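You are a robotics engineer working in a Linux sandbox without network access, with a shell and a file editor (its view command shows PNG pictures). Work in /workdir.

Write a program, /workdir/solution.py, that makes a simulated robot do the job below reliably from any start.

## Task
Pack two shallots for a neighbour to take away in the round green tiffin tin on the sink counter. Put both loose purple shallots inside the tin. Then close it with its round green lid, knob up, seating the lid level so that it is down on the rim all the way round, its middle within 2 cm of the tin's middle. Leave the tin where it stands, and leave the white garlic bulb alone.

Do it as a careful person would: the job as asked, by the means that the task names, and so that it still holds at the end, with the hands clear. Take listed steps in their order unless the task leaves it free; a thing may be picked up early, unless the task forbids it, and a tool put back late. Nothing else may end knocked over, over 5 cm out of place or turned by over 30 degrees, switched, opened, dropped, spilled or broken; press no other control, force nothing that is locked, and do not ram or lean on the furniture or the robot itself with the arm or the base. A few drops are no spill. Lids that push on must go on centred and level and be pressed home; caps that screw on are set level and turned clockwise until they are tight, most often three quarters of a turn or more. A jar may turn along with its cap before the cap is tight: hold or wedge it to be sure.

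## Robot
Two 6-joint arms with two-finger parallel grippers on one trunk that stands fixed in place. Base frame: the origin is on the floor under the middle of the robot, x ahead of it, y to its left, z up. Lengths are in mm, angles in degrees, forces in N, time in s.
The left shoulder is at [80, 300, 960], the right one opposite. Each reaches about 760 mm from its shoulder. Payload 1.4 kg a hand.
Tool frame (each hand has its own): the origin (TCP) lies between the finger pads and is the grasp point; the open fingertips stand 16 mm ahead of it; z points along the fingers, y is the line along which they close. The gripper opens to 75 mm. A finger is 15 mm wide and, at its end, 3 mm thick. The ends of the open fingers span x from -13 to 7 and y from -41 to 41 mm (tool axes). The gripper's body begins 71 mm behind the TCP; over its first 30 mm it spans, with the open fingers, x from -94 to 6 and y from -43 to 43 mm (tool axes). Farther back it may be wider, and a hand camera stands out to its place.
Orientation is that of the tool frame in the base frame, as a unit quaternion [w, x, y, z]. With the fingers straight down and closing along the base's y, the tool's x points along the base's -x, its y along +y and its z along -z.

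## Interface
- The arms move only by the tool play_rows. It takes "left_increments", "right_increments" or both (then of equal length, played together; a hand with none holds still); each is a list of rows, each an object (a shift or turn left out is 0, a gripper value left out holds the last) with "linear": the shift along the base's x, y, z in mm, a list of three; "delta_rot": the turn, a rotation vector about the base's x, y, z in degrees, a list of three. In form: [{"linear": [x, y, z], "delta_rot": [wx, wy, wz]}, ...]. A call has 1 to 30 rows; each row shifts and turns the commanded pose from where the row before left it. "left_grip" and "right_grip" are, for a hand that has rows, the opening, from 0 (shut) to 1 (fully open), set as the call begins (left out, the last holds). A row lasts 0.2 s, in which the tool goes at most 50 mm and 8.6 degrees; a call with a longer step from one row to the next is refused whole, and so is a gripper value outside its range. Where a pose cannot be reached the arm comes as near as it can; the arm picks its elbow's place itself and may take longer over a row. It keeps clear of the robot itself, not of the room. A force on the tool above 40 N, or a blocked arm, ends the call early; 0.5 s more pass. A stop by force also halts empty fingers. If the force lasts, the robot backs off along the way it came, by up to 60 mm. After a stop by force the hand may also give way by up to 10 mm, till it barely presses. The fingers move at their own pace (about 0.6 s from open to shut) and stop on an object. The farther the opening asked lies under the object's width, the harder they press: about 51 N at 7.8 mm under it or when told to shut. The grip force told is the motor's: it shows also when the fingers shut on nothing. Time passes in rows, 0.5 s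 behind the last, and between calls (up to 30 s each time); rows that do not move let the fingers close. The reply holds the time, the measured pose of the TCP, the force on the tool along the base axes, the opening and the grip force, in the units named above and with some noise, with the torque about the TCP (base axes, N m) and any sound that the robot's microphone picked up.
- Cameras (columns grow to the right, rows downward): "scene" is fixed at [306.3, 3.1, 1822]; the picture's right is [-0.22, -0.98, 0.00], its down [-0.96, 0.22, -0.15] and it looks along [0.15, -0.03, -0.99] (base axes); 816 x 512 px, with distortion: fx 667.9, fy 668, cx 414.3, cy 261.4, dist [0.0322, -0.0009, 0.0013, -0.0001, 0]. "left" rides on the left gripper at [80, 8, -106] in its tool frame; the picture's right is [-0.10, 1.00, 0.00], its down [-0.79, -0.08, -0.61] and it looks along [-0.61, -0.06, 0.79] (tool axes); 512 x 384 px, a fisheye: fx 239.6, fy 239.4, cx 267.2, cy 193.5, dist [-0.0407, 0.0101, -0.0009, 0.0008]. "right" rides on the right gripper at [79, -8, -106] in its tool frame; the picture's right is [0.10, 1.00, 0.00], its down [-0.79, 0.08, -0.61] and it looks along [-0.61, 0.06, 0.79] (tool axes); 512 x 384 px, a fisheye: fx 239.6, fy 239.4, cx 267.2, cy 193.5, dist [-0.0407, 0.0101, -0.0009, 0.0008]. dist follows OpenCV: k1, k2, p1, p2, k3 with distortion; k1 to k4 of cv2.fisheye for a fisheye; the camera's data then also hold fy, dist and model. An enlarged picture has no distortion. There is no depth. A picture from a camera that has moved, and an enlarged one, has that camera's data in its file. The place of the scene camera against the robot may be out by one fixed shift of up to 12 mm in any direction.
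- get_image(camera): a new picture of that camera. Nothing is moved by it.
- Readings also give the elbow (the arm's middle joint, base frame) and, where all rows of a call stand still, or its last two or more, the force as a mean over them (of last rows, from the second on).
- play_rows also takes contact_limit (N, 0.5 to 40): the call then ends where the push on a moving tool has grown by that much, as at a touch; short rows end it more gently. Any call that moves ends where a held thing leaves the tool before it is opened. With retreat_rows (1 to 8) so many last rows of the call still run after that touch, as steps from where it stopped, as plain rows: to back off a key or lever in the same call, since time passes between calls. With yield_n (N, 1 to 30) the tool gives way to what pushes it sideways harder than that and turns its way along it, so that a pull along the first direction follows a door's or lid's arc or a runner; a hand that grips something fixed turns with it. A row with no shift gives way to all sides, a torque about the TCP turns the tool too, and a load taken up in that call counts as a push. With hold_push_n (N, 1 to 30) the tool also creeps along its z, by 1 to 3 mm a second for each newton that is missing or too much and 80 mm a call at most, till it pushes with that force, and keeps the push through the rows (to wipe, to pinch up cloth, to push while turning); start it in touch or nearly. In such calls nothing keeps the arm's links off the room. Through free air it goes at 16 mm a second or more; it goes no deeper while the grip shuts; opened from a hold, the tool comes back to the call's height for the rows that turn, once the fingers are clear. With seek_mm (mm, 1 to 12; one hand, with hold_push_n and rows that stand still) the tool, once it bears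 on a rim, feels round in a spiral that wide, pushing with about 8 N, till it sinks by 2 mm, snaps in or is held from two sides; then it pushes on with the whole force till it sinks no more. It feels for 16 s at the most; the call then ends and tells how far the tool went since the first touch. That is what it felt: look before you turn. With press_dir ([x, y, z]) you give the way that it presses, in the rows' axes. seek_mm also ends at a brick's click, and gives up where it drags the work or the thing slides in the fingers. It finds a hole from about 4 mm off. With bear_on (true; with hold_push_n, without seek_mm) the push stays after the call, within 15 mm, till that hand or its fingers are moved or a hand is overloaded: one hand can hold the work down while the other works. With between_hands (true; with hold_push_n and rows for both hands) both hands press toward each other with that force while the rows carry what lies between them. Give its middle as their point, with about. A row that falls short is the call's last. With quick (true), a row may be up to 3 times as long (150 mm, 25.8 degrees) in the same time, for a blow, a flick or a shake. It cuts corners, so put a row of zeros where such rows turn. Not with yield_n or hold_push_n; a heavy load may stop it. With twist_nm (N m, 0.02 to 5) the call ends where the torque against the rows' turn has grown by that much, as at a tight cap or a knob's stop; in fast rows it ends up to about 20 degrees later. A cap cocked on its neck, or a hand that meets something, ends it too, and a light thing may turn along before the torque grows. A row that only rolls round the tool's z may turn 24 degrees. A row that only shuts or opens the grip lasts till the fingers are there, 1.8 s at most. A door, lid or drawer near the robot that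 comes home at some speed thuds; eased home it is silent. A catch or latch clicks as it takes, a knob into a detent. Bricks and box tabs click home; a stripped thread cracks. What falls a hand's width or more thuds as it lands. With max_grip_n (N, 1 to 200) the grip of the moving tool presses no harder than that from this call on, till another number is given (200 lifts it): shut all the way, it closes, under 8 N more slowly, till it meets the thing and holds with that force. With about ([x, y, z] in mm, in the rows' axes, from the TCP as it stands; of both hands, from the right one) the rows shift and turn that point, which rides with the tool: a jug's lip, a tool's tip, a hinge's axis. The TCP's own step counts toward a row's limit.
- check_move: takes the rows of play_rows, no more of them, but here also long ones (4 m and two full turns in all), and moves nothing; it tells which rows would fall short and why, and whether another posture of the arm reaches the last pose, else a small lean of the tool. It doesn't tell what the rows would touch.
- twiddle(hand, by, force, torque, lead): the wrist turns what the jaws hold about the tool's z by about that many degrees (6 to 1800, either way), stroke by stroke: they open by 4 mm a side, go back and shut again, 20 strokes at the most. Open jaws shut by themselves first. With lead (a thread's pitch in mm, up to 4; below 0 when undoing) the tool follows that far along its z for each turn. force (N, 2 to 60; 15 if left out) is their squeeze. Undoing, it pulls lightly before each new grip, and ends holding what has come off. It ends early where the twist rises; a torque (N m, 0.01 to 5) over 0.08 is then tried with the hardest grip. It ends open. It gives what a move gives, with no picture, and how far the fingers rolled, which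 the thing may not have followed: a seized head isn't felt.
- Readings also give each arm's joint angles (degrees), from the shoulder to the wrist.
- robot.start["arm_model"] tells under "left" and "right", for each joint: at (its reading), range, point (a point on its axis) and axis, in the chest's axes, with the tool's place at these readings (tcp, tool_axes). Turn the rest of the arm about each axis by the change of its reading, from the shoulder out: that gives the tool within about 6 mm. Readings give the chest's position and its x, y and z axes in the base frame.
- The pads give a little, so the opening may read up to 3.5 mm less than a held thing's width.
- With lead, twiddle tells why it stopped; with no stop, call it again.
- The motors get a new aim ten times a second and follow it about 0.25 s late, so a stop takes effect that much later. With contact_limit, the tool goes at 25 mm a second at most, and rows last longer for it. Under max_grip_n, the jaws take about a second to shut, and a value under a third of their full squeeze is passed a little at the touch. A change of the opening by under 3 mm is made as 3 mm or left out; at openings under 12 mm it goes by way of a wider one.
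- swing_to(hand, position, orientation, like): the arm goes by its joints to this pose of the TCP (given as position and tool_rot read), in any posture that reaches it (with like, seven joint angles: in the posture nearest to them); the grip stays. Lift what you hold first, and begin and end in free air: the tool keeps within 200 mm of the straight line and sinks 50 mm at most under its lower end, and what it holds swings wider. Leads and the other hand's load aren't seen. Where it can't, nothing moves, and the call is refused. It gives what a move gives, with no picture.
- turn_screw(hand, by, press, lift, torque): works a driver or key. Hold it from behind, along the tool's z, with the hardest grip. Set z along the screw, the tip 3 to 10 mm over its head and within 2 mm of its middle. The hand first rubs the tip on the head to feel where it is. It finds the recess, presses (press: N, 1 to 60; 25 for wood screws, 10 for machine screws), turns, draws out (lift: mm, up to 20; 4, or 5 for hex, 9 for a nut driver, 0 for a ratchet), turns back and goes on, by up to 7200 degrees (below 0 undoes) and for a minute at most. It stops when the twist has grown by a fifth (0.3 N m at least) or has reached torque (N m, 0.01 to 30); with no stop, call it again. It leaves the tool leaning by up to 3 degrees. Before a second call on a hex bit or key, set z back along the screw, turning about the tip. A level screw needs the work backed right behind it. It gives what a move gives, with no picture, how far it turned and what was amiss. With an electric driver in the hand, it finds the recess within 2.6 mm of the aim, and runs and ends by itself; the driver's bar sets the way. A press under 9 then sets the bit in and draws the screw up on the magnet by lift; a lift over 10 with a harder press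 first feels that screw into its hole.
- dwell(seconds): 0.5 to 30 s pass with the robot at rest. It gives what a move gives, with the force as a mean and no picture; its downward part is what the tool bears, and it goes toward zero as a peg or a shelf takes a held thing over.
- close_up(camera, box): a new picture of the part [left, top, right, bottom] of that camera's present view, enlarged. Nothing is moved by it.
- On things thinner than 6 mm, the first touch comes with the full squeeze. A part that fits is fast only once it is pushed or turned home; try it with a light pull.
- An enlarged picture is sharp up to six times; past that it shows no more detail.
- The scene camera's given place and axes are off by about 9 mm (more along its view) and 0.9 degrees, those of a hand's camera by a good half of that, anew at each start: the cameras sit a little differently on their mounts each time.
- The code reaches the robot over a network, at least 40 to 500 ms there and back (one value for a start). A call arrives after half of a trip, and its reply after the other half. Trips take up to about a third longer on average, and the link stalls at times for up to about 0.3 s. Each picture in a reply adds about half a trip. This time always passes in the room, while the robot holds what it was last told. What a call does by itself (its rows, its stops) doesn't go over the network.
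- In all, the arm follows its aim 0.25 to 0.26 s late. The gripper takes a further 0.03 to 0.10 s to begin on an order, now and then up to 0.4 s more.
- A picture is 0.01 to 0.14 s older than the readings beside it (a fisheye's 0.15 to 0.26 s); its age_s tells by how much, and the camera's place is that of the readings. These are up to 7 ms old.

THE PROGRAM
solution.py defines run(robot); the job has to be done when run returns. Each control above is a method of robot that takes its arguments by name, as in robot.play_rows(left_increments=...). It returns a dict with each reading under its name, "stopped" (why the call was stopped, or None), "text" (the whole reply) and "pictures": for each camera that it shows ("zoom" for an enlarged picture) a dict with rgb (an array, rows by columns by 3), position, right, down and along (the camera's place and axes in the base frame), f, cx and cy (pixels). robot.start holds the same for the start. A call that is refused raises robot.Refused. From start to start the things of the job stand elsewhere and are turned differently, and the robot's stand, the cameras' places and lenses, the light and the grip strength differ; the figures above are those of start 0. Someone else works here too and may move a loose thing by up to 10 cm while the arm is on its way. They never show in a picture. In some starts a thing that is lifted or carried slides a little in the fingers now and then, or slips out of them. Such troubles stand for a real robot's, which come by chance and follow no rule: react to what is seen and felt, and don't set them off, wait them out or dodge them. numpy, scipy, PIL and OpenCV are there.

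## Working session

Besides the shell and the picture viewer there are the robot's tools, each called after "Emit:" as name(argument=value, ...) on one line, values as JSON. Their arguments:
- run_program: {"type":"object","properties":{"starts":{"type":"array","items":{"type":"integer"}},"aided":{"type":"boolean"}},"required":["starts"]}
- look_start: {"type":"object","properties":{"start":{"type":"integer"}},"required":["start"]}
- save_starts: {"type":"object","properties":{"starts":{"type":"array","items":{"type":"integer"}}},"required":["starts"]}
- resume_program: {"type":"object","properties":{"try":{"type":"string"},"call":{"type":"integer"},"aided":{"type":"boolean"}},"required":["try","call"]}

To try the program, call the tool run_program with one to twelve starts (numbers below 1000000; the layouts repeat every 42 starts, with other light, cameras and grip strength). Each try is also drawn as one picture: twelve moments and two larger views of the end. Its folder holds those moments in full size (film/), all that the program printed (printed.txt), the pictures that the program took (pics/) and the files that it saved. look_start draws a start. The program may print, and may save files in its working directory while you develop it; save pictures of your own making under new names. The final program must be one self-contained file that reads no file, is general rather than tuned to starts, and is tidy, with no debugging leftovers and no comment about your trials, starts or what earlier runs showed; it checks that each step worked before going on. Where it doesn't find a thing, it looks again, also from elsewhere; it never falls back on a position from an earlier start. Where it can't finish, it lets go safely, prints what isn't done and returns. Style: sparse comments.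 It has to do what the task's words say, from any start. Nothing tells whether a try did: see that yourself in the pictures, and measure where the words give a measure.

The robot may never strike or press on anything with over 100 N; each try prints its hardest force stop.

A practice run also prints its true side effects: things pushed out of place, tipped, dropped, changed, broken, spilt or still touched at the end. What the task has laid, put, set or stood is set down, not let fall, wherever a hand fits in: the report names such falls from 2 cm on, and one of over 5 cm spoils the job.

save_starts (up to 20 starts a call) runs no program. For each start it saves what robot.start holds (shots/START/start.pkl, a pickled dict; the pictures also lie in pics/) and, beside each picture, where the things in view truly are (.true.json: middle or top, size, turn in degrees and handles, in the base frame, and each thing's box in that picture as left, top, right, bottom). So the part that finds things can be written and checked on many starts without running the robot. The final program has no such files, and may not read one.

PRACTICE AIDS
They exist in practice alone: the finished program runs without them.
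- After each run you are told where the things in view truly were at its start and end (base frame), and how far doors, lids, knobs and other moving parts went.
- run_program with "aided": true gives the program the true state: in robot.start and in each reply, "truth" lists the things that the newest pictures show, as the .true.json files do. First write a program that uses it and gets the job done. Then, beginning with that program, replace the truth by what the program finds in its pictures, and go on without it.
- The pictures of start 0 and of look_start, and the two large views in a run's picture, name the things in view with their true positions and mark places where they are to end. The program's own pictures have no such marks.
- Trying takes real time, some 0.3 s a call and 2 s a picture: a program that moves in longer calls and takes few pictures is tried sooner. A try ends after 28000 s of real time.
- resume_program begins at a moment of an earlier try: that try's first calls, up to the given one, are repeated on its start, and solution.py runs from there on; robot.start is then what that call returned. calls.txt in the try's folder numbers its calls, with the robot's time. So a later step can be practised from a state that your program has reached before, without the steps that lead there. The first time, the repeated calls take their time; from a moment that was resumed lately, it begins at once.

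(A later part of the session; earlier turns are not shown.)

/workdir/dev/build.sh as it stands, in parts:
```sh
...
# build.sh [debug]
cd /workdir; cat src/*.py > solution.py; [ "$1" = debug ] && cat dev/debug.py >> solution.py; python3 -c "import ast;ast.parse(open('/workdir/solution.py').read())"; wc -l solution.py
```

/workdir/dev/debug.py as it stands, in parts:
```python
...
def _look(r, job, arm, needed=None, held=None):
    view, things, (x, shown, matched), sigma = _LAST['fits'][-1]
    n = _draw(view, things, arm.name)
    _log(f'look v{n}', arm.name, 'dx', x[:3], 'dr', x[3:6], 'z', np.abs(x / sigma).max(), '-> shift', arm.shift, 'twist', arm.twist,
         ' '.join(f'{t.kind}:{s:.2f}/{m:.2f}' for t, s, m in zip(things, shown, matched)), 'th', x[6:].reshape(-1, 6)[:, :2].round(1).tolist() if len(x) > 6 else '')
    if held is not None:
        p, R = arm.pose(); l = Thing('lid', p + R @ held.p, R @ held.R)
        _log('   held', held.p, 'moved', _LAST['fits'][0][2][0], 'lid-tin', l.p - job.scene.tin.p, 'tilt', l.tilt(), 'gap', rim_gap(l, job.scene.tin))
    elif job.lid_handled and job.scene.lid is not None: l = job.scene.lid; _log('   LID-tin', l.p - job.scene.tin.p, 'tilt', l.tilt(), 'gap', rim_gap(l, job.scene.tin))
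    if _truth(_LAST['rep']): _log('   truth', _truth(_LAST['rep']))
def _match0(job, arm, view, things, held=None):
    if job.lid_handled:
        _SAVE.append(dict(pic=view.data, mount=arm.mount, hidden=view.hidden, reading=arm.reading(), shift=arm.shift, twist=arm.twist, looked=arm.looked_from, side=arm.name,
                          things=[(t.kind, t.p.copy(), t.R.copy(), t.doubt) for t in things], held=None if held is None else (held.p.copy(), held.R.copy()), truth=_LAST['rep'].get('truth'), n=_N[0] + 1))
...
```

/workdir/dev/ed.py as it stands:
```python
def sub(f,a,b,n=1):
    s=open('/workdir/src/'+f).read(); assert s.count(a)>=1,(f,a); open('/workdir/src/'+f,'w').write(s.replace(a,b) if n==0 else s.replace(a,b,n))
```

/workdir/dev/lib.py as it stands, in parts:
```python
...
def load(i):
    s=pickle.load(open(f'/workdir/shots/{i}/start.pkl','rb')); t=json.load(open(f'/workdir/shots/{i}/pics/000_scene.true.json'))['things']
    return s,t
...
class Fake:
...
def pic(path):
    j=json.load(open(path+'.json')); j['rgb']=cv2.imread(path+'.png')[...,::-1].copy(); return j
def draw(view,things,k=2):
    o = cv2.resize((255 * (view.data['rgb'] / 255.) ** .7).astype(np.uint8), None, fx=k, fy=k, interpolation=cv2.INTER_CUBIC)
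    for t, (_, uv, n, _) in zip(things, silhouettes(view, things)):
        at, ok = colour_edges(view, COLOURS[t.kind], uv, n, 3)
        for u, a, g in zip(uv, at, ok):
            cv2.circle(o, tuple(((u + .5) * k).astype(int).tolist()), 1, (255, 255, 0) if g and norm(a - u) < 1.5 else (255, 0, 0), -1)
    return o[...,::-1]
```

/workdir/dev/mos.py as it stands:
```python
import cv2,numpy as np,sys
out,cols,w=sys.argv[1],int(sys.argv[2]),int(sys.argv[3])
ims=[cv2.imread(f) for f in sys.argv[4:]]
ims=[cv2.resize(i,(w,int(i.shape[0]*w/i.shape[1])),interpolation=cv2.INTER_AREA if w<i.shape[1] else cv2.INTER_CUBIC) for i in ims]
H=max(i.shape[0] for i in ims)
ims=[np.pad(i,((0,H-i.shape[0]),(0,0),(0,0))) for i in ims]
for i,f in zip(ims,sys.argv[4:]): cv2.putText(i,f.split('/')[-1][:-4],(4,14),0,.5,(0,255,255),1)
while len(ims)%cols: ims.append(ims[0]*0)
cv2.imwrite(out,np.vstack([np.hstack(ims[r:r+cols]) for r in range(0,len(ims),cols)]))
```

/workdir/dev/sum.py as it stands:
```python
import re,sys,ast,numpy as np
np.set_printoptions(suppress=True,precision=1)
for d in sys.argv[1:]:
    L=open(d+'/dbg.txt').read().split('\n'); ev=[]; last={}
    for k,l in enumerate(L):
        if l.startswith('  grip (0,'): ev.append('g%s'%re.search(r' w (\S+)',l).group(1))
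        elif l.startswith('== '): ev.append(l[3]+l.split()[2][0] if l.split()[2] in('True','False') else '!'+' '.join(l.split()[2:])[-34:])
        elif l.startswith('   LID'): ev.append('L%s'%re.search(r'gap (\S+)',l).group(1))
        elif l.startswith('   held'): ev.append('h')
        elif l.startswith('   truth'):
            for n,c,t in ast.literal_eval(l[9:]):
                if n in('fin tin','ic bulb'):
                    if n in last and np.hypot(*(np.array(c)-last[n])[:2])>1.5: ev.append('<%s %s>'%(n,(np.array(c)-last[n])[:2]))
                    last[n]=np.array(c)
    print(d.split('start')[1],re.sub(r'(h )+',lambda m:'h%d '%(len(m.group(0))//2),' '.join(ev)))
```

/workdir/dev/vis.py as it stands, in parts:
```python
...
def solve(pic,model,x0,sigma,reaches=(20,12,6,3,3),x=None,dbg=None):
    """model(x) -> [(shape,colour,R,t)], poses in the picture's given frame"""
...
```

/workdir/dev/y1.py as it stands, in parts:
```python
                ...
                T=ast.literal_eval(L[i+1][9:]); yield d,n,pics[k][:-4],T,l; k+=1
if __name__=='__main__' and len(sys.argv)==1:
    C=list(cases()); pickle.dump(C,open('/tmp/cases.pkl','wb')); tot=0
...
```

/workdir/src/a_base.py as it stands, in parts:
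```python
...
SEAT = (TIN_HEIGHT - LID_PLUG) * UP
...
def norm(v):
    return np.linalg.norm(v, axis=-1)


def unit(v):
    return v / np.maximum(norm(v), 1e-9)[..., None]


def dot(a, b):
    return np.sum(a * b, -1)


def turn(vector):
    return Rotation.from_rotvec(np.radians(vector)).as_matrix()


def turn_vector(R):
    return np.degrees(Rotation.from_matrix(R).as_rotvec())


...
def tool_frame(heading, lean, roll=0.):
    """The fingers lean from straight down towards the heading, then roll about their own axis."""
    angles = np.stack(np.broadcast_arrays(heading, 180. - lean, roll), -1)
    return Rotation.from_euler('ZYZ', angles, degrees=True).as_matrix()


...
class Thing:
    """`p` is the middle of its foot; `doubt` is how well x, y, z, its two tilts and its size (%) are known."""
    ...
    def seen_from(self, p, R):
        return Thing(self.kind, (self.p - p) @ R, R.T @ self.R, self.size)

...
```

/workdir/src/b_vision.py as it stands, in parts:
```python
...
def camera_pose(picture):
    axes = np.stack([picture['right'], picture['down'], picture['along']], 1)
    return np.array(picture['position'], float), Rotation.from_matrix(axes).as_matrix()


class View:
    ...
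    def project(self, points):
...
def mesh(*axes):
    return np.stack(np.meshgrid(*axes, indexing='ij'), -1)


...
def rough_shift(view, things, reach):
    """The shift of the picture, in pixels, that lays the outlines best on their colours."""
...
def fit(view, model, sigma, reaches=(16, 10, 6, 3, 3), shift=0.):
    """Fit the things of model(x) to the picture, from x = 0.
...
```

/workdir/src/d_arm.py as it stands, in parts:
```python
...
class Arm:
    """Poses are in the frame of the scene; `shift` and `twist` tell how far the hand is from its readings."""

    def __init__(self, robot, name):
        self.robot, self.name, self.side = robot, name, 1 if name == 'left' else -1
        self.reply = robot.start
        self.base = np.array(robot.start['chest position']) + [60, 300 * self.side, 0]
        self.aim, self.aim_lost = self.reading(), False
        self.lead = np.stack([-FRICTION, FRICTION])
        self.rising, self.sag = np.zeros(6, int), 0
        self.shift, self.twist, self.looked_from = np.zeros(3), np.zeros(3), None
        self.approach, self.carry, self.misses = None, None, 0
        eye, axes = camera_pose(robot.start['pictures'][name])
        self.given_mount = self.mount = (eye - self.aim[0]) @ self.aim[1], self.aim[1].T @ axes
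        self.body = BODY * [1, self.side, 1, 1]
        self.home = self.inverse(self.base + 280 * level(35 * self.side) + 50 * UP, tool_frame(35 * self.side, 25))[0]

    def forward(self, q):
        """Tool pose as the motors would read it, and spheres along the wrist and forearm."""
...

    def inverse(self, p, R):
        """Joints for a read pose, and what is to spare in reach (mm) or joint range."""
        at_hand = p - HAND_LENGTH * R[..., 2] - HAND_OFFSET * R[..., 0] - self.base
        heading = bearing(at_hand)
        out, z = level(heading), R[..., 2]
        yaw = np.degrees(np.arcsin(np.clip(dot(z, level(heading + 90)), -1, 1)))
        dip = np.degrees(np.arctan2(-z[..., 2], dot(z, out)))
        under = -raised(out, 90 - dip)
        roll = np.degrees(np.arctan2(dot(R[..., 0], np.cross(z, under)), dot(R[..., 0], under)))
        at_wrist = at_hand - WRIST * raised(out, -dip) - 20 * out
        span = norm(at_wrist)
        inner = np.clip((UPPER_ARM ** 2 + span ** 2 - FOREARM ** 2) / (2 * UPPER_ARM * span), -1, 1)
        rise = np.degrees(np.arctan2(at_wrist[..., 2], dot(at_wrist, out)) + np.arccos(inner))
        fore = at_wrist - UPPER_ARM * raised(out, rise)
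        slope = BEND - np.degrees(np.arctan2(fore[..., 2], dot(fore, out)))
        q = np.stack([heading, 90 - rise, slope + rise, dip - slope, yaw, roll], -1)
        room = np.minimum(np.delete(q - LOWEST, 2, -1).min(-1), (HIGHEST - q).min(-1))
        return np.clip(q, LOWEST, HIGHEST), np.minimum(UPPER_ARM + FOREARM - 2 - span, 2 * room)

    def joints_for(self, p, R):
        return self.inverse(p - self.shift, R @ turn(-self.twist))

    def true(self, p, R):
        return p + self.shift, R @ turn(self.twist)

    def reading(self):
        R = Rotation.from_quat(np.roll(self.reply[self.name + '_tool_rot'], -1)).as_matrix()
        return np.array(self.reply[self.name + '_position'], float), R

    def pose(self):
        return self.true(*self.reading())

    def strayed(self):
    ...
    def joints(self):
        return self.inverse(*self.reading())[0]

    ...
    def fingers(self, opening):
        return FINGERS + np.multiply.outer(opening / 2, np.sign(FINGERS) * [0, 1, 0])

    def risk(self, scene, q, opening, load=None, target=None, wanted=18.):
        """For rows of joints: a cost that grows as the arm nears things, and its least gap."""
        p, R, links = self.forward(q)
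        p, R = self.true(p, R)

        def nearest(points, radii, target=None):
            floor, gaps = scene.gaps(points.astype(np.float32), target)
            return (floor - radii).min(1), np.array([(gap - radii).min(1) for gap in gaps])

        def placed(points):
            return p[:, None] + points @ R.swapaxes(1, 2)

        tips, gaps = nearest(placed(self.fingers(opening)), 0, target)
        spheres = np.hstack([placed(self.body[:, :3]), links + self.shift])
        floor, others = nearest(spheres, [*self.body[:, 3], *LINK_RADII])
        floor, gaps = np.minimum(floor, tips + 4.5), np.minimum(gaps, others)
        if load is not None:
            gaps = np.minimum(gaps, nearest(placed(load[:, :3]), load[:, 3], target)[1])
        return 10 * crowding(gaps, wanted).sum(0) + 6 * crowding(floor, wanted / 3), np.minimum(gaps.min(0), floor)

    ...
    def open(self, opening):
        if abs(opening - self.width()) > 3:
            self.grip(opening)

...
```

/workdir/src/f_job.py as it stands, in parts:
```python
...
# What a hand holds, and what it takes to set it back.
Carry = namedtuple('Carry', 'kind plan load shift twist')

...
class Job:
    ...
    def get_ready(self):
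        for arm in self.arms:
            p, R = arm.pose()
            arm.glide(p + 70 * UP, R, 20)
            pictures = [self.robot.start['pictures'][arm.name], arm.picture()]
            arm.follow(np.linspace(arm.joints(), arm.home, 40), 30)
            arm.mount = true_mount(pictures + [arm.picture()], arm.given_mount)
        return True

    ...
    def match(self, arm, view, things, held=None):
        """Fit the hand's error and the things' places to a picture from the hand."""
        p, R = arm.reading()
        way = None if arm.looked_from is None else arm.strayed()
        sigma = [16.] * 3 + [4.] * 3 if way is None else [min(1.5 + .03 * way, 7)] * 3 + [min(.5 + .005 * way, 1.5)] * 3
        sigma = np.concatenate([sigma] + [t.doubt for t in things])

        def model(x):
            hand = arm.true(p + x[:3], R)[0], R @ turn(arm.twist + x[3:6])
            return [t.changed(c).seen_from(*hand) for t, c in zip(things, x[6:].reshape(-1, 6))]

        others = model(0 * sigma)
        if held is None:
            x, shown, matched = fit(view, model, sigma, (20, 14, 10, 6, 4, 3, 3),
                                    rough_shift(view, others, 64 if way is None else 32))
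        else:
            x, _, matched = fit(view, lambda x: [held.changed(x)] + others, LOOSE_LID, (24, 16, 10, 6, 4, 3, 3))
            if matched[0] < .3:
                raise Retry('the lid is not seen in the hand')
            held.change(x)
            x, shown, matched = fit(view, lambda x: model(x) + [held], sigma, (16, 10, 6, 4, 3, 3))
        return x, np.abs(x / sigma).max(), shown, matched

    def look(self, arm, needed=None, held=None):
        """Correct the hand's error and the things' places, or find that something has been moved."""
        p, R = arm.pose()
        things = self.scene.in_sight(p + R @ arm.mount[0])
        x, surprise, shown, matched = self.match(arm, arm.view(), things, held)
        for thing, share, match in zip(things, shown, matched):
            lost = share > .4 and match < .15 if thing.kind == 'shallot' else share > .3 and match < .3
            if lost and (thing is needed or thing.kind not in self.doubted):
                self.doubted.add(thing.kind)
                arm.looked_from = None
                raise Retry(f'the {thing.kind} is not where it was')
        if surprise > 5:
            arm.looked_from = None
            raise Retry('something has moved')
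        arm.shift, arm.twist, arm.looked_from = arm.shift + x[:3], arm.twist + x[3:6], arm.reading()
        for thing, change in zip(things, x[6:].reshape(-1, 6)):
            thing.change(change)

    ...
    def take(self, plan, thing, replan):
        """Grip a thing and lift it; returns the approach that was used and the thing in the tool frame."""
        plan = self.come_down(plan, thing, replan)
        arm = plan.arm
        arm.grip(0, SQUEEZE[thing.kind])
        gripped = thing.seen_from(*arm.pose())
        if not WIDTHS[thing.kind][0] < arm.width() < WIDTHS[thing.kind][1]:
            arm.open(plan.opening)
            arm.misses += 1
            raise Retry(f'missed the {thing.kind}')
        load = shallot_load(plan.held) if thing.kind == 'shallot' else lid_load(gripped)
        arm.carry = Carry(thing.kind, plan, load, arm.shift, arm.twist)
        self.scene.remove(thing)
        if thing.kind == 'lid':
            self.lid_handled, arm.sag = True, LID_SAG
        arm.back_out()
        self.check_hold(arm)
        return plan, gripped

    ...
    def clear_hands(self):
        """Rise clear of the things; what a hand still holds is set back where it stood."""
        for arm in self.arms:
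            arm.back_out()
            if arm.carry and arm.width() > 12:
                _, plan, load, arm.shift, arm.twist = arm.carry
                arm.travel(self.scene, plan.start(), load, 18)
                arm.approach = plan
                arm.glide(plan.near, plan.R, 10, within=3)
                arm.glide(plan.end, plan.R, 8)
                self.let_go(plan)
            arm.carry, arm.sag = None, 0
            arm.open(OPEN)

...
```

View /tmp/m.jpg

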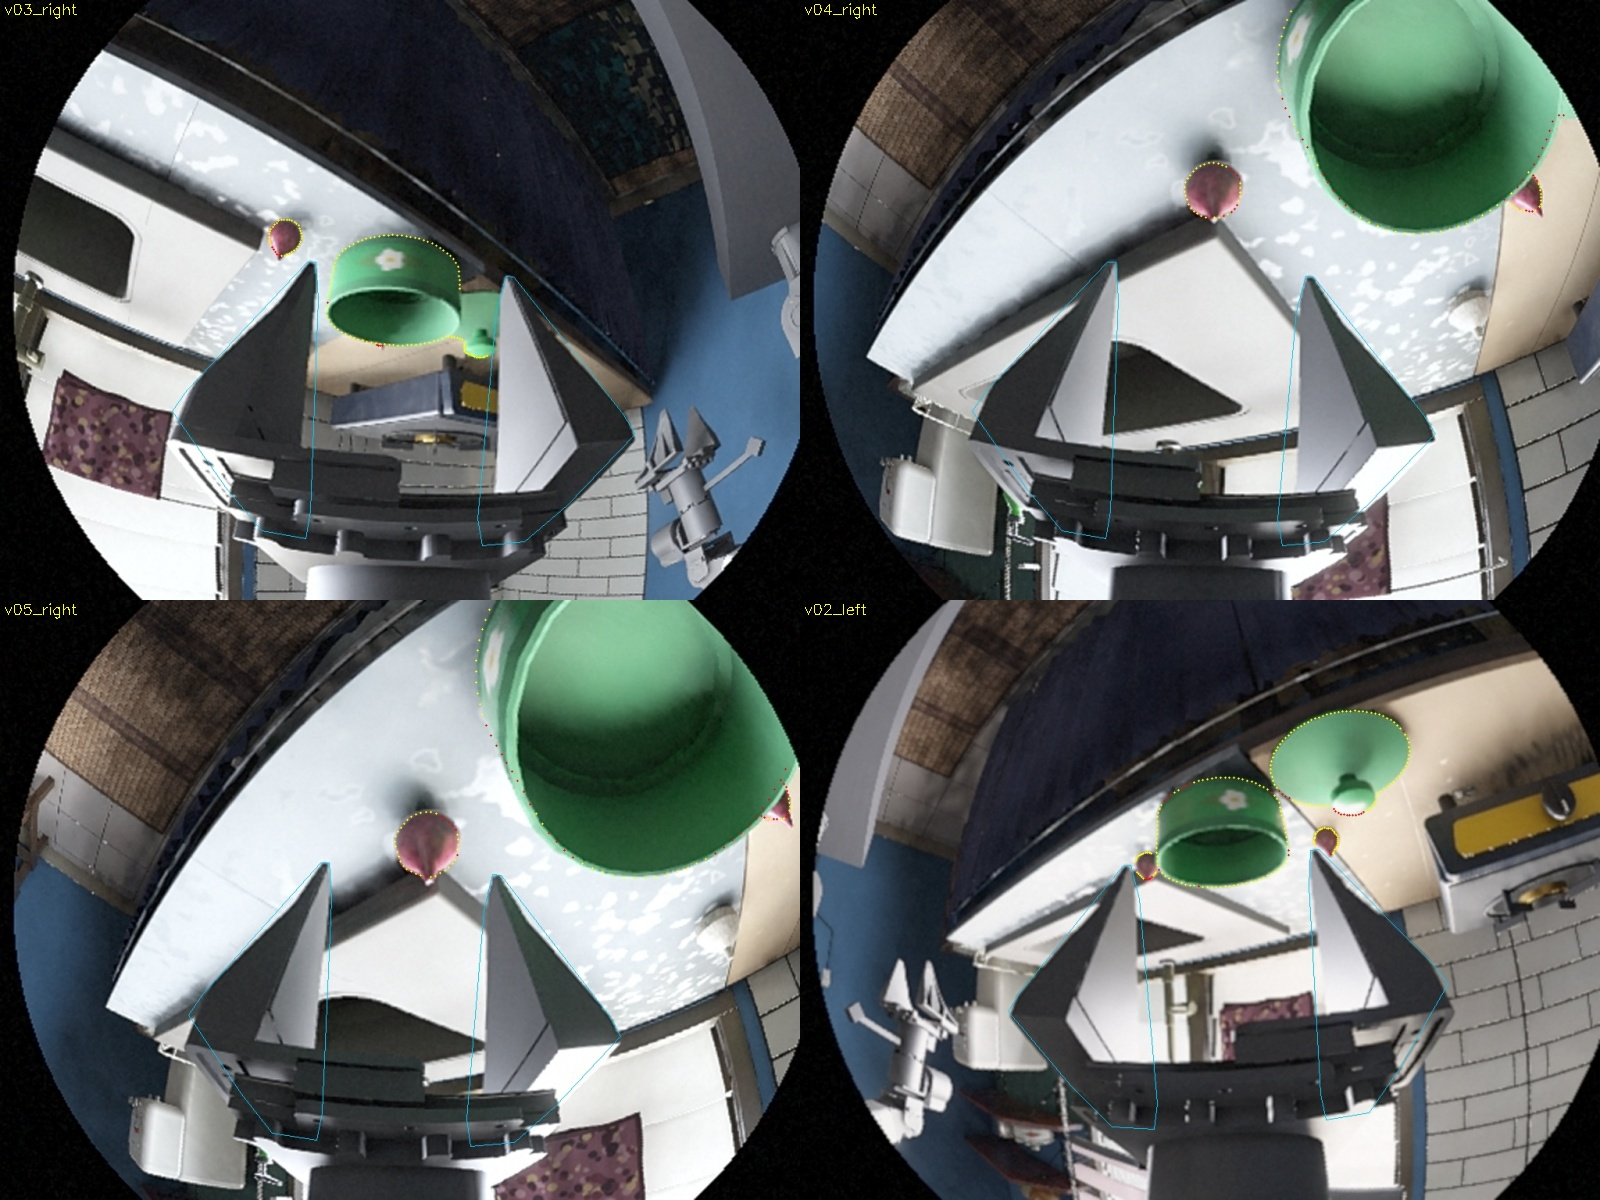

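View /workdir/runs/016_start206/v05_right.jpg

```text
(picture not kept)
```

```bash
cd /workdir; cat dev/lib.py; ls runs/016_start206/pics | head -30; grep -h '^look' runs/01[2346]_*/dbg.txt | python3 -c "
import sys,re,numpy as np
v=[]
for l in sys.stdin:
    m=re.search(r'tin:(\S+)/(\S+)',l)
    if m and float(m.group(1))>.3: v.append(float(m.group(2)))
print(len(v),np.percentile(v,[0,.5,1,2,5,10,25,50]))"
```

```text
import glob,pickle,json,time,sys
for f in sorted(glob.glob('/workdir/src/*.py')): exec(compile(open(f).read(),f,'exec'))
np.set_printoptions(suppress=True,linewidth=200,precision=2)
def load(i):
    s=pickle.load(open(f'/workdir/shots/{i}/start.pkl','rb')); t=json.load(open(f'/workdir/shots/{i}/pics/000_scene.true.json'))['things']
    return s,t
def shift(t):
    for x in t:
        if x['name']=='garlic bulb': return np.array(x['centre'][:2])-[750,30]
        if x['name']=='right stove knob': return np.array(x['centre'][:2])-[564,353]
def tr(t,name): return [np.array(x['centre']) for x in t if x['name']==name and 'centre' in x]
class Fake:
    def __init__(s,st): s.start=st
def truescene(t):
    sc=Scene();d=shift(t);d=np.zeros(2) if d is None else d
    sc.corner=np.r_[d+[424.5,67.5],860];sc.garlic=Thing('garlic',np.r_[d+[750,30],860])
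    sc.tin=Thing('tin',np.r_[tr(t,'tiffin tin')[0][:2],860]);sc.lid=Thing('lid',np.r_[tr(t,'tiffin lid')[0][:2],860])
    sc.loose=[Thing('shallot',np.r_[c[:2],860]) for c in tr(t,'shallot')]
    return sc
def pic(path):
    j=json.load(open(path+'.json')); j['rgb']=cv2.imread(path+'.png')[...,::-1].copy(); return j
def draw(view,things,k=2):
    o = cv2.resize((255 * (view.data['rgb'] / 255.) ** .7).astype(np.uint8), None, fx=k, fy=k, interpolation=cv2.INTER_CUBIC)
    for t, (_, uv, n, _) in zip(things, silhouettes(view, things)):
        at, ok = colour_edges(view, COLOURS[t.kind], uv, n, 3)
        for u, a, g in zip(uv, at, ok):
            cv2.circle(o, tuple(((u + .5) * k).astype(int).tolist()), 1, (255, 255, 0) if g and norm(a - u) < 1.5 else (255, 0, 0), -1)
    return o[...,::-1]
000_left.json
000_left.png
000_right.json
000_right.png
000_scene.json
000_scene.png
002_left.json
002_left.png
005_left.json
005_left.png
007_right.json
007_right.png
010_right.json
010_right.png
011_scene.json
011_scene.png
014_left.json
014_left.png
019_right.json
019_right.png
022_right.json
022_right.png
028_right.json
028_right.png
043_scene.json
043_scene.png
047_left.json
047_left.png
051_left.json
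051_left.png
717 [0.32   0.4758 0.5432 0.59   0.658  0.71   0.78   0.86  ]
```

```bash
cd /workdir; grep -n '^  plan' runs/016_start206/dbg.txt | head -16 | cut -c1-200; sed -n 22,36p runs/016_start206/calls.txt | cut -c1-200; ls runs/016_start206/film
```

```text
14:  plan left cost 2.0 gap 13.8 [ -3.2  35.4  -2.4   0.4  -0.3   3.7  11.6 -22.6] end [477.   64.6 890.7]
15:  plan right cost 2.4 gap 14.7 [11.4 35.   0.2  0.3  0.3  5.1 51.6  6.9] end [473.9  84.6 892.2]
16:  plan left cost 4.1 gap 5.3 [ 12.8  31.5  21.    0.5  60.5  34.8 -11.9] end [478.4 -47.9 883.8]
17:  plan right cost 1.7 gap 5.6 [-38.5  11.5  27.4   0.1  63.5  22.5  -2.1] end [479.4 -48.3 881.1]
18:  plan left cost 0.6 gap 5.7 [-30.1  36.5   2.5   0.1  61.8  16.4  -8.1] end [575.1 156.8 878.5]
19:  plan right cost 26.0 gap -3.8 [22.  53.2 -3.6  0.9 50.1 52.4 59.1] end [575.1 146.1 885.2]
23:  plan right cost 2.0 gap 5.7 [-43.3  10.4  30.5   0.1  63.9  23.3  -4.1] end [478.5 -46.1 881.1]
29:  plan right cost 2.1 gap 5.8 [-44.1   9.8  31.    0.1  63.8  24.1  -3.8] end [478.2 -44.5 881.1]
42:  plan left cost 1.9 gap 13.5 [  1.1  37.4   0.1   0.5  -0.2   4.1  20.5 -21. ] end [479.1  67.1 890.9]
43:  plan right cost 2.1 gap 12.4 [-21.5  38.4  -1.2   0.5   0.2   2.4  28.4  13.1] end [481.3  80.9 889.1]
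44:  plan left cost 3.3 gap 5.8 [11.6 31.6 15.3  0.4 56.5 38.8 16.9] end [481.7 -51.1 882.3]
45:  plan right cost 1.4 gap 5.7 [-46.6  10.8  18.7   0.   67.3  16.8  -5. ] end [482.5 -51.4 880.2]
46:  plan left cost 0.6 gap 5.7 [-30.7  34.8   1.6   0.   61.5  13.   -9.3] end [573.5 156.4 878.3]
47:  plan right cost 30.2 gap -6.9 [17.7 54.1 -9.2  1.  63.3 36.2 14.7] end [572.4 145.9 885.9]
51:  plan left cost 3.7 gap 5.7 [11.7 30.4 15.7  0.4 56.5 38.7 16.7] end [481.6 -49.7 882.3]
56:  plan left cost 3.5 gap 5.8 [11.7 30.4 15.7  0.4 56.5 38.7 16.7] end [480.8 -50.2 882.4]
22 54.7 s play_rows
23 57.0 s play_rows
24 58.4 s play_rows
25 60.1 s play_rows
26 66.5 s play_rows
27 68.6 s play_rows
28 70.9 s play_rows
29 73.1 s play_rows
30 75.0 s play_rows
31 80.8 s play_rows
32 81.2 s get_image
33 94.6 s play_rows
34 95.6 s play_rows
35 96.0 s get_image
36 98.5 s play_rows
00_0s.png
01_20s.png
02_43s.png
03_73s.png
04_95s.png
05_126s.png
06_145s.png
07_184s.png
08_211s.png
09_250s.png
10_291s.png
11_343s.png
```

```bash
cd /workdir; cat > dev/z1.py <<'E'
exec(open('/workdir/dev/lib.py').read())
off=np.array([-26.,25,0])
things=[Thing('tin',[490,50,860]+off),Thing('lid',[487,190,860]+off),Thing('shallot',[507,-72,860]+off),Thing('shallot',[603,128,860]+off)]
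d='runs/016_start206/pics/'
st=pic(d+'000_right')
import os
print(sorted(os.listdir(d))[14:24])
s0=load(0)[0]
given=Arm(Fake(s0),'right').given_mount
mount=(given[0]+[3.3,1.3,0],turn([-.6,.3,.2])@given[1])
out=[]
for name,shift0,tw0 in (('019_right',[-16.5,-1.1,-16.1],[0,7.1,.6]),('022_right',[-16.4,.6,-25],[2.9,6.4,-.4]),('028_right',[-17.2,.2,-24.5],[4.1,6.5,-.7])):
    if not os.path.exists(d+name+'.png'): continue
    P=pic(d+name); eye,ax=camera_pose(P); R=ax@given[1].T; p=eye-R@given[0]
    v=View(P,mount)
    rng=np.random.default_rng(0); res=[]
    for k in range(14):
        sh=np.array(shift0)+rng.normal(size=3)*5*(k>0); tw=np.array(tw0)+rng.normal(size=3)*1.5*(k>0)
        model=lambda x:[t.seen_from(p+sh+x[:3],R@turn(tw+x[3:])) for t in things]
        x,shown,m=fit(v,model,[16.]*3+[4.]*3,(20,14,10,6,4,3,3),rough_shift(v,model(np.zeros(6)),32))
        res.append((np.dot(shown,m),sh+x[:3],tw+x[3:],np.array(m),model(x)))
    res.sort(key=lambda r:-r[0]); print(name,p)
    for r in res[::3]: print('  ',*r[:4])
    out.append(draw(v,res[0][4]))
cv2.imwrite('/tmp/m.jpg',np.hstack(out[-2:]))
E
python3 dev/z1.py
```

```text
['011_scene.json', '011_scene.png', '014_left.json', '014_left.png', '019_right.json', '019_right.png', '022_right.json', '022_right.png', '028_right.json', '028_right.png']
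019_right [ 319.6   -61.97 1029.62]
   2.1226970560303893 [-17.55   3.41 -20.03] [0.58 6.65 0.94] [0.96 0.58 0.85 0.  ]
   2.066346153846154 [-20.64   4.73 -17.36] [1.01 7.01 1.36] [0.95 0.56 0.82 0.  ]
   2.021082621082621 [-21.25   5.1  -16.39] [1.11 7.18 1.44] [0.96 0.56 0.77 0.  ]
   1.9951566951566955 [-21.66   4.92 -16.02] [1.13 7.21 1.4 ] [0.97 0.51 0.77 0.  ]
   1.964423076923077 [-20.27   4.61 -16.1 ] [0.88 7.29 1.39] [0.95 0.53 0.74 0.  ]
022_right [490.95 -52.08 981.04]
   1.6615384615384616 [-22.42   9.76 -18.1 ] [5.59 2.25 0.09] [0.91 0.   0.72 0.73]
   1.6247863247863248 [-22.67   9.77 -18.3 ] [5.47 2.02 0.14] [0.89 0.   0.72 0.68]
   1.6136752136752137 [-22.79   9.91 -18.19] [5.5  1.94 0.15] [0.87 0.   0.72 0.68]
   1.6025641025641026 [-22.69   9.84 -18.19] [5.5  2.04 0.13] [0.85 0.   0.72 0.68]
   1.5991452991452992 [-22.9    9.95 -18.12] [5.51 1.9  0.16] [0.89 0.   0.69 0.68]
028_right [486.7  -50.02 944.51]
   1.4564102564102563 [-23.62   8.19 -16.79] [6.56 0.61 0.54] [1.   0.   0.72 0.53]
   1.4452991452991453 [-23.63   8.21 -16.66] [6.6  0.6  0.53] [0.98 0.   0.72 0.53]
   1.4196581196581195 [-23.74   8.29 -16.58] [6.62 0.58 0.54] [0.98 0.   0.69 0.53]
   1.4196581196581195 [-23.73   8.3  -16.59] [6.62 0.59 0.53] [0.98 0.   0.69 0.53]
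   1.4196581196581195 [-23.73   8.3  -16.61] [6.61 0.54 0.55] [0.98 0.   0.69 0.53]
```

```bash
cd /workdir; cat > dev/z2.py <<'E'
exec(open('/workdir/dev/lib.py').read())
import re
s0=load(0)[0]; arms={n:Arm(Fake(s0),n) for n in('left','right')}
vec=lambda s:np.array(s.split(),float)
D=[]
for d in sorted(glob.glob('runs/01[2-6]_*')):
    try: M=pickle.load(open(d+'/moves.pkl','rb'))
    except Exception: continue
    seq={'left':[],'right':[]}; t=0
    for l in open(d+'/dbg.txt'):
        m=re.search(r'^  (?:glide|travel \w+) t (\S+)',l)
        if m: t=float(m.group(1))
        m=re.search(r'^look v\d+ (\w+) .*shift \[(.*?)\] twist \[(.*?)\] (.*?) th',l)
        if m:
            a=m.group(1); mv=[x for x in M if x['arm']==a and x['t']<=t+.06][-1]
            sh=[(k,float(x),float(y)) for k,x,y in re.findall(r'(\w+):(\S+)/(\S+)',m.group(4))]
            seq[a].append((mv['q'],np.r_[vec(m.group(2)),vec(m.group(3))],sh,mv['carry']))
    for a in seq: D.append((d,a,seq[a]))
pickle.dump(D,open('/tmp/D.pkl','wb'))
def jac(arm,q):
    p,R,_=arm.forward(q); P,S,_=arm.forward(q+np.eye(6))
    return np.vstack([(P-p).T,turn_vector(R.T@S).T])
def ev(sig,label):
    E=[]
    for d,a,seq in D:
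        arm=arms[a]
        for (q0,y0,_,c0),(q1,y1,_,c1) in zip(seq,seq[1:]):
            if np.abs(q1-q0).max()<20 or c0!=c1 and 'lid' in(c0,c1): continue
            if sig is None: pr=y0
            else:
                A=lambda q:np.hstack([jac(arm,q),np.eye(6)])*sig
                pr=A(q1)@np.linalg.pinv(A(q0))@y0
            E.append([norm((y1-pr)[:3]),norm((y1-pr)[3:])])
    E=np.array(E);print(label,len(E),np.percentile(E[:,0],[50,90,99]),np.percentile(E[:,1],[50,90,99]))
ev(None,'const')
for sig in ([1,1,1,2,2,2,15,15,5,.01,.01,.01],[1,1,1,2,2,2,15,15,5,.5,.5,.5],[.5,1,1,2,1,1,15,15,10,.5,.5,.5],[1,2,2,2,2,2,15,15,2,.3,.3,.3],[1,1,1,1,1,1,15,15,10,1,1,1]): ev(np.array(sig),sig)
E
python3 dev/z2.py
```

```text
const 436 [ 3.78  7.28 12.01] [0.64 1.65 3.08]
[1, 1, 1, 2, 2, 2, 15, 15, 5, 0.01, 0.01, 0.01] 436 [ 3.42  6.27 10.88] [0.59 1.25 2.78]
[1, 1, 1, 2, 2, 2, 15, 15, 5, 0.5, 0.5, 0.5] 436 [ 3.4   6.21 10.95] [0.58 1.21 2.54]
[0.5, 1, 1, 2, 1, 1, 15, 15, 10, 0.5, 0.5, 0.5] 436 [ 3.35  5.99 10.03] [0.57 1.2  2.36]
[1, 2, 2, 2, 2, 2, 15, 15, 2, 0.3, 0.3, 0.3] 436 [ 3.5   6.49 11.12] [0.59 1.22 2.67]
[1, 1, 1, 1, 1, 1, 15, 15, 10, 1, 1, 1] 436 [ 3.75  6.75 10.48] [0.58 1.08 1.68]
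```

```bash
cd /workdir; nproc; cat > dev/z3.py <<'E'
exec(open('/workdir/dev/lib.py').read())
import re,ast,os
from multiprocessing import Pool
vec=lambda s:np.array(s.split(),float)
def one(d):
    st={'pictures':{n:pic(f'{d}/pics/000_{n}') for n in('left','right')}}
    s0=load(0)[0]; arms={n:Arm(Fake(s0),n) for n in('left','right')}
    M=pickle.load(open(d+'/moves.pkl','rb'))
    L=open(d+'/dbg.txt').read().split('\n')
    mounts=[re.findall(r'\[(.*?)\]',l) for l in L if l.startswith('mount')]
    P={n:[] for n in arms}
    for n,a in arms.items():
        g=a.given_mount
        for f in sorted(glob.glob(f'{d}/pics/*_{n}.json')):
            eye,ax=camera_pose(json.load(open(f))); R=ax@g[1].T; p=eye-R@g[0]; P[n].append((f[:-5],p,R,a.inverse(p,R)[0]))
        k=n=='right'; a.mount=(g[0]+vec(mounts[k][0]),turn(vec(mounts[k][1]))@g[1])
    out={'left':[],'right':[]}; t=0; off=None; w=75; known={}; used={'left':3,'right':3}
    for i,l in enumerate(L):
        m=re.search(r'^  (?:glide|travel \w+) t (\S+)',l)
        if m: t=float(m.group(1))
        m=re.search(r'^  (?:glide|travel|grip).* w (\S+)',l)
        if m: w=float(m.group(1))
        if l.startswith('   truth'):
            T=ast.literal_eval(l[9:])
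            if off is None:
                m=re.search(r"'tin', (\[.*?\])",L[i-1]); tt=[c for n,c,_ in T if n=='fin tin']
                if m and tt: off=np.r_[np.array(eval(m.group(1)))[:2]-tt[0][:2],0]
        m=re.search(r'^look v\d+ (\w+) .*shift \[(.*?)\] twist \[(.*?)\] (.*?) th',l)
        if m:
            n=m.group(1); a=arms[n]; mv=[x for x in M if x['arm']==n and x['t']<=t+.06][-1]
            if mv['carry']=='lid' or off is None: continue
            tl=[x for x in L[i+1:i+3] if x.startswith('   truth')]
            if not tl: continue
            T=ast.literal_eval(tl[0][9:]); things=[]
            tin=[c for k,c,_ in T if k=='fin tin']
            for k,c,tilt in T:
                if k=='fin tin': things.append(Thing('tin',[*c[:2],860]))
                if k=='fin lid' and not tilt and abs(c[2]-888)<2: things.append(Thing('lid',[*c[:2],860]))
                if k=='fin lid' and not tilt and abs(c[2]-943)<1.5: things.append(Thing('lid',[*c[:2],860+SEAT[2]]))
                if k=='shallot' and c[2]<883 and not(tin and norm(np.subtract(c,tin[0])[:2])<70): things.append(Thing('shallot',[*c[:2],860]))
            c=[j for j in range(used[n],len(P[n])) if np.abs(P[n][j][3]-mv['q']).max()<1]
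            if not c or not things: continue
            used[n]=c[0]+1; f,p,R,q=P[n][c[0]]
            v=View(pic(f),a.mount); F=a.fingers(np.array(w)); S=[F[::2],F[1::2]]
            if mv['carry']: S.append([0,0,6]+27*unit(mesh(*[[-1.,0,1]]*3).reshape(-1,3)))
            v.hidden=[cv2.convexHull(v.project(x).astype(np.float32))[:,0] for x in S]
            sh,tw=vec(m.group(2))-off,vec(m.group(3))
            model=lambda x:[t.seen_from(p+sh+x[:3],R@turn(tw+x[3:])) for t in things]
            try: x,shown,mm=fit(v,model,[20.]*3+[5.]*3,(20,14,10,6,4,3,3))
            except Exception: continue
            out[n].append(dict(q=q,y=np.r_[sh,tw]+x,old=np.r_[sh,tw],q2=sum(s*k for s,k,t in zip(shown,mm,things) if t.kind!='shallot')+.4*sum(s*k for s,k,t in zip(shown,mm,things) if t.kind=='shallot'),carry=mv['carry'],rising=mv['rising'],f=f))
    return [(d,n,out[n]) for n in out]
if __name__=='__main__':
    cv2.setNumThreads(1)
    ds=[d for d in sorted(glob.glob('runs/01[23456]_*')) if os.path.exists(d+'/moves.pkl')]
    with Pool(4) as p: D=sum(p.map(one,ds,1),[])
    pickle.dump(D,open('dev/errs.pkl','wb')); print(len(ds),sum(len(x[2]) for x in D))
E
time OMP_NUM_THREADS=1 python3 dev/z3.py
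```

```text
2
60 784
real	0m28.551s
user	0m53.620s
sys	0m1.875s
```

```bash
cd /workdir; cat > dev/z4.py <<'E'
exec(open('/workdir/dev/lib.py').read())
from scipy.optimize import minimize
s0=load(0)[0]; arms={n:Arm(Fake(s0),n) for n in('left','right')}
D=[(d,n,[r for r in s if r['q2']>.55]) for d,n,s in pickle.load(open('dev/errs.pkl','rb'))]
print(sum(len(s) for _,_,s in D))
def jac(arm,q):
    p,R,_=arm.forward(q); P,S,_=arm.forward(q+np.eye(6))
    return np.vstack([(P-p).T,turn_vector(R.T@S).T])
E=[]
for d,n,s in D:
    for r in s: r['J']=jac(arms[n],r['q']); E.append([norm((r['y']-r['old'])[:3]),norm((r['y']-r['old'])[3:]),r['q2']])
E=np.array(E); print('program vs wide fit',np.percentile(E,[50,90,97,99,100],axis=0).T)
D=[x for x in D if len(x[2])>1]
def cov(s,h):
    h=np.exp(h); A=np.vstack([np.hstack([r['J'],np.eye(6)]) for r in s])*np.r_[h[:6],h[6],h[6],h[7],[h[8]]*3]
    return A@A.T+np.diag(np.tile(np.r_[[h[9]]*3,[h[10]]*3]**2,len(s)))
def nll(h):
    t=0
    for d,n,s in D:
        C=cov(s,h); y=np.concatenate([r['y'] for r in s]); t+=y@np.linalg.solve(C,y)+np.linalg.slogdet(C)[1]
    return t/2
h=minimize(nll,np.log([1,1,1,2,2,2,5,5,.5,2,.5]),method='L-BFGS-B',options=dict(maxiter=25)).x; print(np.exp(h))
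def ev(sig,label):
    E=[]
    for d,n,s in D:
        for a,b in zip(s,s[1:]):
            if np.abs(a['q']-b['q']).max()<20: continue
            if sig is None: pr=a['y']
            else:
                A=lambda r:np.hstack([r['J'],np.eye(6)])*sig
                pr=A(b)@np.linalg.pinv(A(a))@a['y']
            E.append([norm((b['y']-pr)[:3]),norm((b['y']-pr)[3:])])
    E=np.array(E);print(label,len(E),np.percentile(E[:,0],[50,90,99]),np.percentile(E[:,1],[50,90,99]))
ev(None,'const'); e=np.exp(h); ev(np.r_[e[:6],e[6],e[6],e[7],[e[8]]*3],'ml')
ev(np.array([1,1,1,2,2,2,15,15,5,.01,.01,.01]),'simple')
E
python3 dev/z4.py
```

```text
740
program vs wide fit [[ 2.34  4.7   6.17  8.12 15.73]
 [ 0.57  1.2   1.9   3.28  6.64]
 [ 1.2   2.1   2.36  2.46  2.62]]
[0.31 0.33 0.17 2.34 1.15 2.   7.17 1.49 0.5  1.52 0.45]
const 394 [ 3.97  8.68 13.87] [0.92 2.39 5.42]
ml 394 [ 3.26  6.15 10.82] [0.71 1.43 2.95]
simple 394 [ 3.33  6.45 11.43] [0.72 1.46 3.  ]
```

```bash
cd /workdir; mkdir -p bak/c6 && cp src/*.py bak/c6/; python3 - <<'E'
exec(open('/workdir/dev/ed.py').read())
sub('d_arm.py','''"""Poses are in the frame of the scene; `shift` and `twist` tell how far the hand is from its readings."""''',
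 '''"""Poses are in the frame of the scene; `shift` and the joints' `offset` tell how far the readings are out."""''')
sub('d_arm.py','self.shift, self.twist, self.looked_from = np.zeros(3), np.zeros(3), None','self.shift, self.offset, self.looked_from = np.zeros(3), np.zeros(6), None')
sub('d_arm.py','def inverse(self, p, R):','def inverse(self, p, R, offset=0.):')
sub('d_arm.py','dip - slope, yaw, roll], -1)','dip - slope, yaw, roll], -1) - offset')
sub('d_arm.py','''        return self.inverse(p - self.shift, R @ turn(-self.twist))

    def true(self, p, R):
        return p + self.shift, R @ turn(self.twist)
''','''        return self.inverse(p - self.shift, R, self.offset)

    def true(self, q):
        p, R, links = self.forward(q + self.offset)
        return p + self.shift, R, links + self.shift
''')
sub('d_arm.py','''        return self.true(*self.reading())
''','''        q = self.joints()
        p, R, _ = self.true(q)
        return p + self.reading()[0] - self.forward(q)[0], R

    def correct(self, p, R):
        """Take this as the hand's true pose; the error of its turn is put down to the wrist."""
        q = self.joints()
        wrist = Rotation.from_matrix(tool_frame(q[0], 180 - q[1] - q[2]).T @ R).as_euler('YXZ', degrees=True)
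        self.offset = np.append(np.zeros(3), wrist * [1, -1, 1] - q[3:])
        self.shift, self.looked_from = self.shift + p - self.pose()[0], self.reading()
''')
sub('d_arm.py','''        p, R, links = self.forward(q)
        p, R = self.true(p, R)
''','''        p, R, links = self.true(q)
''')
sub('d_arm.py','links + self.shift])','links])')
sub('f_job.py',"'kind plan load shift twist'","'kind plan load shift offset'")
sub('f_job.py','''        p, R = arm.reading()
        way =''','''        p, R = arm.pose()
        way =''')
sub('f_job.py','''            hand = arm.true(p + x[:3], R)[0], R @ turn(arm.twist + x[3:6])
''','''            hand = p + x[:3], R @ turn(x[3:6])
''')
sub('f_job.py','''        arm.shift, arm.twist, arm.looked_from = arm.shift + x[:3], arm.twist + x[3:6], arm.reading()
''','''        arm.correct(p + x[:3], R @ turn(x[3:6]))
''')
sub('f_job.py','arm.shift, arm.twist)','arm.shift, arm.offset)')
sub('f_job.py','arm.shift, arm.twist = arm.carry','arm.shift, arm.offset = arm.carry')
s=open('dev/debug.py').read().replace("'twist', arm.twist,","'twist', arm.offset[3:],").replace("twist=arm.twist","offset=arm.offset"); open('dev/debug.py','w').write(s)
E
grep -n twist src/*.py dev/fault.py; cat > /tmp/t.py <<'E'
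exec(open('/workdir/dev/lib.py').read())
a=Arm(Fake(load(0)[0]),'right')
q=np.array([20,40,70,30,-25,60.]); p,R,_=a.forward(q)
a.reply=dict(a.reply); a.reply['right_position']=p; a.reply['right_tool_rot']=np.roll(Rotation.from_matrix(R).as_quat(),1)
P,S=p+[5,-9,12],R@turn([4,-3,2])
a.correct(P,S); print(a.offset,a.shift,a.pose()[0]-P,turn_vector(a.pose()[1]@S.T),a.joints_for(P,S)[0]-q)
E
python3 /tmp/t.py
```

```text
[ 0.    0.    0.    2.35 -4.54  3.08] [ 8.67  5.24 14.  ] [ 0. -0.  0.] [-0. -0. -0.] [ 0.  0.  0. -0.  0. -0.]
```

```bash
cd /workdir; for d in runs/0{09,10,11,12,13,14,16}_*; do [ -f $d/dbg.txt ] && python3 dev/sum.py $d 2>/dev/null | grep -E 'measured one|slipped|not seen in' | sed "s/^/${d:5:3} /" | cut -c1-200; done; grep -v truth runs/016_start206/dbg.txt | grep -A12 'grip (0, 45' | cut -c1-220 | head -16;  grep -v truth runs/016_start179/dbg.txt | grep -A9 'grip (0, 45' | cut -c1-220 | sed -n 12,22p
```

```text
009 2 g28.1 fF g26.4 !anded pose is now the measured one g0.0 !missed the shallot g29.1 fF fT !the lid is not where it was g38.8 h5 cF L1.5 cT
011 13 !the lid is not where it was g29.6 fF g29.6 fF <fin tin [-3.  0.]> fT g38.9 !anded pose is now the measured one L-53.8 L-52.7 L-52.6 g38.9 h8 cF L4.2 L3.8 L5.5 g38.9 h1 <fin tin [-2.  0.]> h7 c
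012 7 g31.6 fF g29.3 fF fT g38.9 h1 !anded pose is now the measured one L-52.0 L-53.6 L-53.7 g39.1 h5 cF L1.6 L1.8 cT
016 179 g29.0 fF g29.2 fF <fin tin [-6. -3.]> fT g38.9 !anded pose is now the measured one L-53.1 L-54.1 L-54.7 g38.9 h1 !anded pose is now the measured one L6.0 L7.6 L7.2 g39.1 h5 cF L-0.2 L0.6 cT
016 206 g0.0 !missed the shallot g31.4 fF g29.4 fF fT g38.9 h1 !the lid is not seen in the hand L-54.2 L-54.0 L-54.0 g38.9 h5 cF L1.0 L2.4 cT
016 209 g28.5 fF g31.7 fF fT !the lid is not where it was g38.9 !anded pose is now the measured one L-52.9 L-55.1 L-55.0 g39.1 h6 cF L0.2 L0.0 cT
  grip (0, 45.0) w 38.9 42.9 at [512.  276.4 902.3] F [-3.4, 0.7, 0.7]
  glide t 234.7 to [512.5 274.6 934.9] err [-8.7  0.1 -8.9] [ 0.4  2.  -0.1] F [-0.3, 0.8, -4.2] w 39.0  calls 1
  glide t 236.9 to [512.5 274.5 973.4] err [-12.2   2.3 -14.1] [ 0.5  3.5 -0. ] F [-1.6, -0.1, -2.9] w 38.6  calls 1
   !! match the lid is not seen in the hand
   !! look the lid is not seen in the hand
look v18 left dx [-0.4  1.4 -2.8] dr [ 0.  -0.6  0. ] z 0.5 -> shift [-27.2  26.6  -0.2] twist [0.3 0.2 2.1] lid:0.80/0.08 tin:0.53/0.73 th 
   held [24.7 -2.  34.7] moved [-0.4  1.4 -2.8  0.  -0.6  0. ] lid-tin [ 36.8 199.   56.8] tilt 3.4 gap 5.9
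   !! close the lid is not seen in the hand
== close the lid is not seen in the hand
  travel left t 243.8 at [508.1 275.1 965. ] dq [-0.1  0.4  0.6  0.5  0.2 -0.1] w 38.4
  glide t 246.0 to [512.5 274.6 934.9] err [1.9 0.1 1.2] [-0.1 -0.4  0.2] F [0.8, -1.3, 1.5] w 38.4 3 calls 1
  glide t 248.5 to [512.5 274.6 903.4] err [ 8.4 -0.9 22.2] [-0.4 -3.5  0.2] F [-3.4, -0.6, 8.8] w 38.4  calls 1
  grip (75.0,) w 75.0 0.1 at [516.  274.4 909.7] F [0.0, -0.5, 2.7]
--
  grip (0, 45.0) w 38.9 43.2 at [522.8 273.6 900.9] F [-0.3, -1.0, 0.9]
  glide t 288.5 to [523.4 272.6 934.7] err [-10.2  -0.6 -12.2] [ 0.5  2.8 -0.4] F [0.3, 0.0, -5.0] w 38.9  calls 1
  grip (0, 45.0) w 38.9 41.1 at [519.2 150.4 903.9] F [1.5, 2.4, 0.4]
  glide t 267.1 to [513.8 146.7 933.4] err [-1.5 -0.3 -5.5] [-0.4  0.3  0.1] F [-0.1, -0.1, -3.6] w 38.9  calls 1
  glide t 269.4 to [508.4 141.5 971.9] err [ 0.3 -0.9 10.3] [ 0.6 -0.5 -0.3] F [-3.2, -3.5, -2.4] w 38.9  calls 1
look v19 right dx [0.1 0.7 0.2] dr [-0.  -0.1 -0.1] z 0.3 -> shift [  8.9 -25.2 -26.5] twist [ 3.4  5.9 -1.9] tin:0.14/0.92 lid:0.88/0.94 th [[-0.2, -1.1]]
   held [30.3  0.4 31.7] moved [-0.6 -0.8 -1.1  0.8 -0.3  0. ] lid-tin [-66.2 201.9  78.8] tilt 1.5 gap 25.9
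  plan right cost 0.0 gap 22.8 [-0.   0.   0.1] end [575.5 -59.3 958.3]
    text stopped in row 16 (right hand): the held thing left the tool; the commanded pose is now the measured one
   !! follow the right arm stopped: stopped in row 16 (right hand): the held thing left the tool; the commanded pose is now the measured one
   !! travel the right arm stopped: stopped in row 16 (right hand): the held thing left the tool; the commanded pose is now the measured one
  travel right t 275.7 at [ 567.5  -36.5 1013.8] dq [ 2.4  0.4 -1.1 -0.2 -0.   0.2] w 0.0
--
```

```bash
cd /workdir; grep -A14 'grip (0, 45' runs/016_start206/dbg.txt | grep truth | head -3; python3 dev/mos.py /tmp/m.jpg 2 800 runs/016_start206/v17* runs/016_start206/v18* runs/016_start206/v19* runs/016_start206/v2[34]*
```

```text
   truth [('shallot', [477.0, 55.0, 884.0], 0), ('shallot', [510.0, 38.0, 885.0], 0), ('fin lid', [527.0, 251.0, 922.0], 8), ('fin tin', [490.0, 50.0, 890.0], 0), ('ic bulb', [750.0, 80.0, 884.0], 0)]
   truth [('shallot', [477.0, 55.0, 884.0], 0), ('shallot', [510.0, 38.0, 885.0], 0), ('fin lid', [527.0, 248.0, 943.0], 16), ('fin tin', [490.0, 50.0, 890.0], 0), ('ic bulb', [750.0, 80.0, 884.0], 0)]
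   truth [('shallot', [477.0, 55.0, 884.0], 0), ('shallot', [510.0, 38.0, 885.0], 0), ('fin lid', [490.0, 55.0, 984.0], 2), ('fin tin', [490.0, 50.0, 890.0], 0), ('ic bulb', [750.0, 80.0, 884.0], 0)]
```

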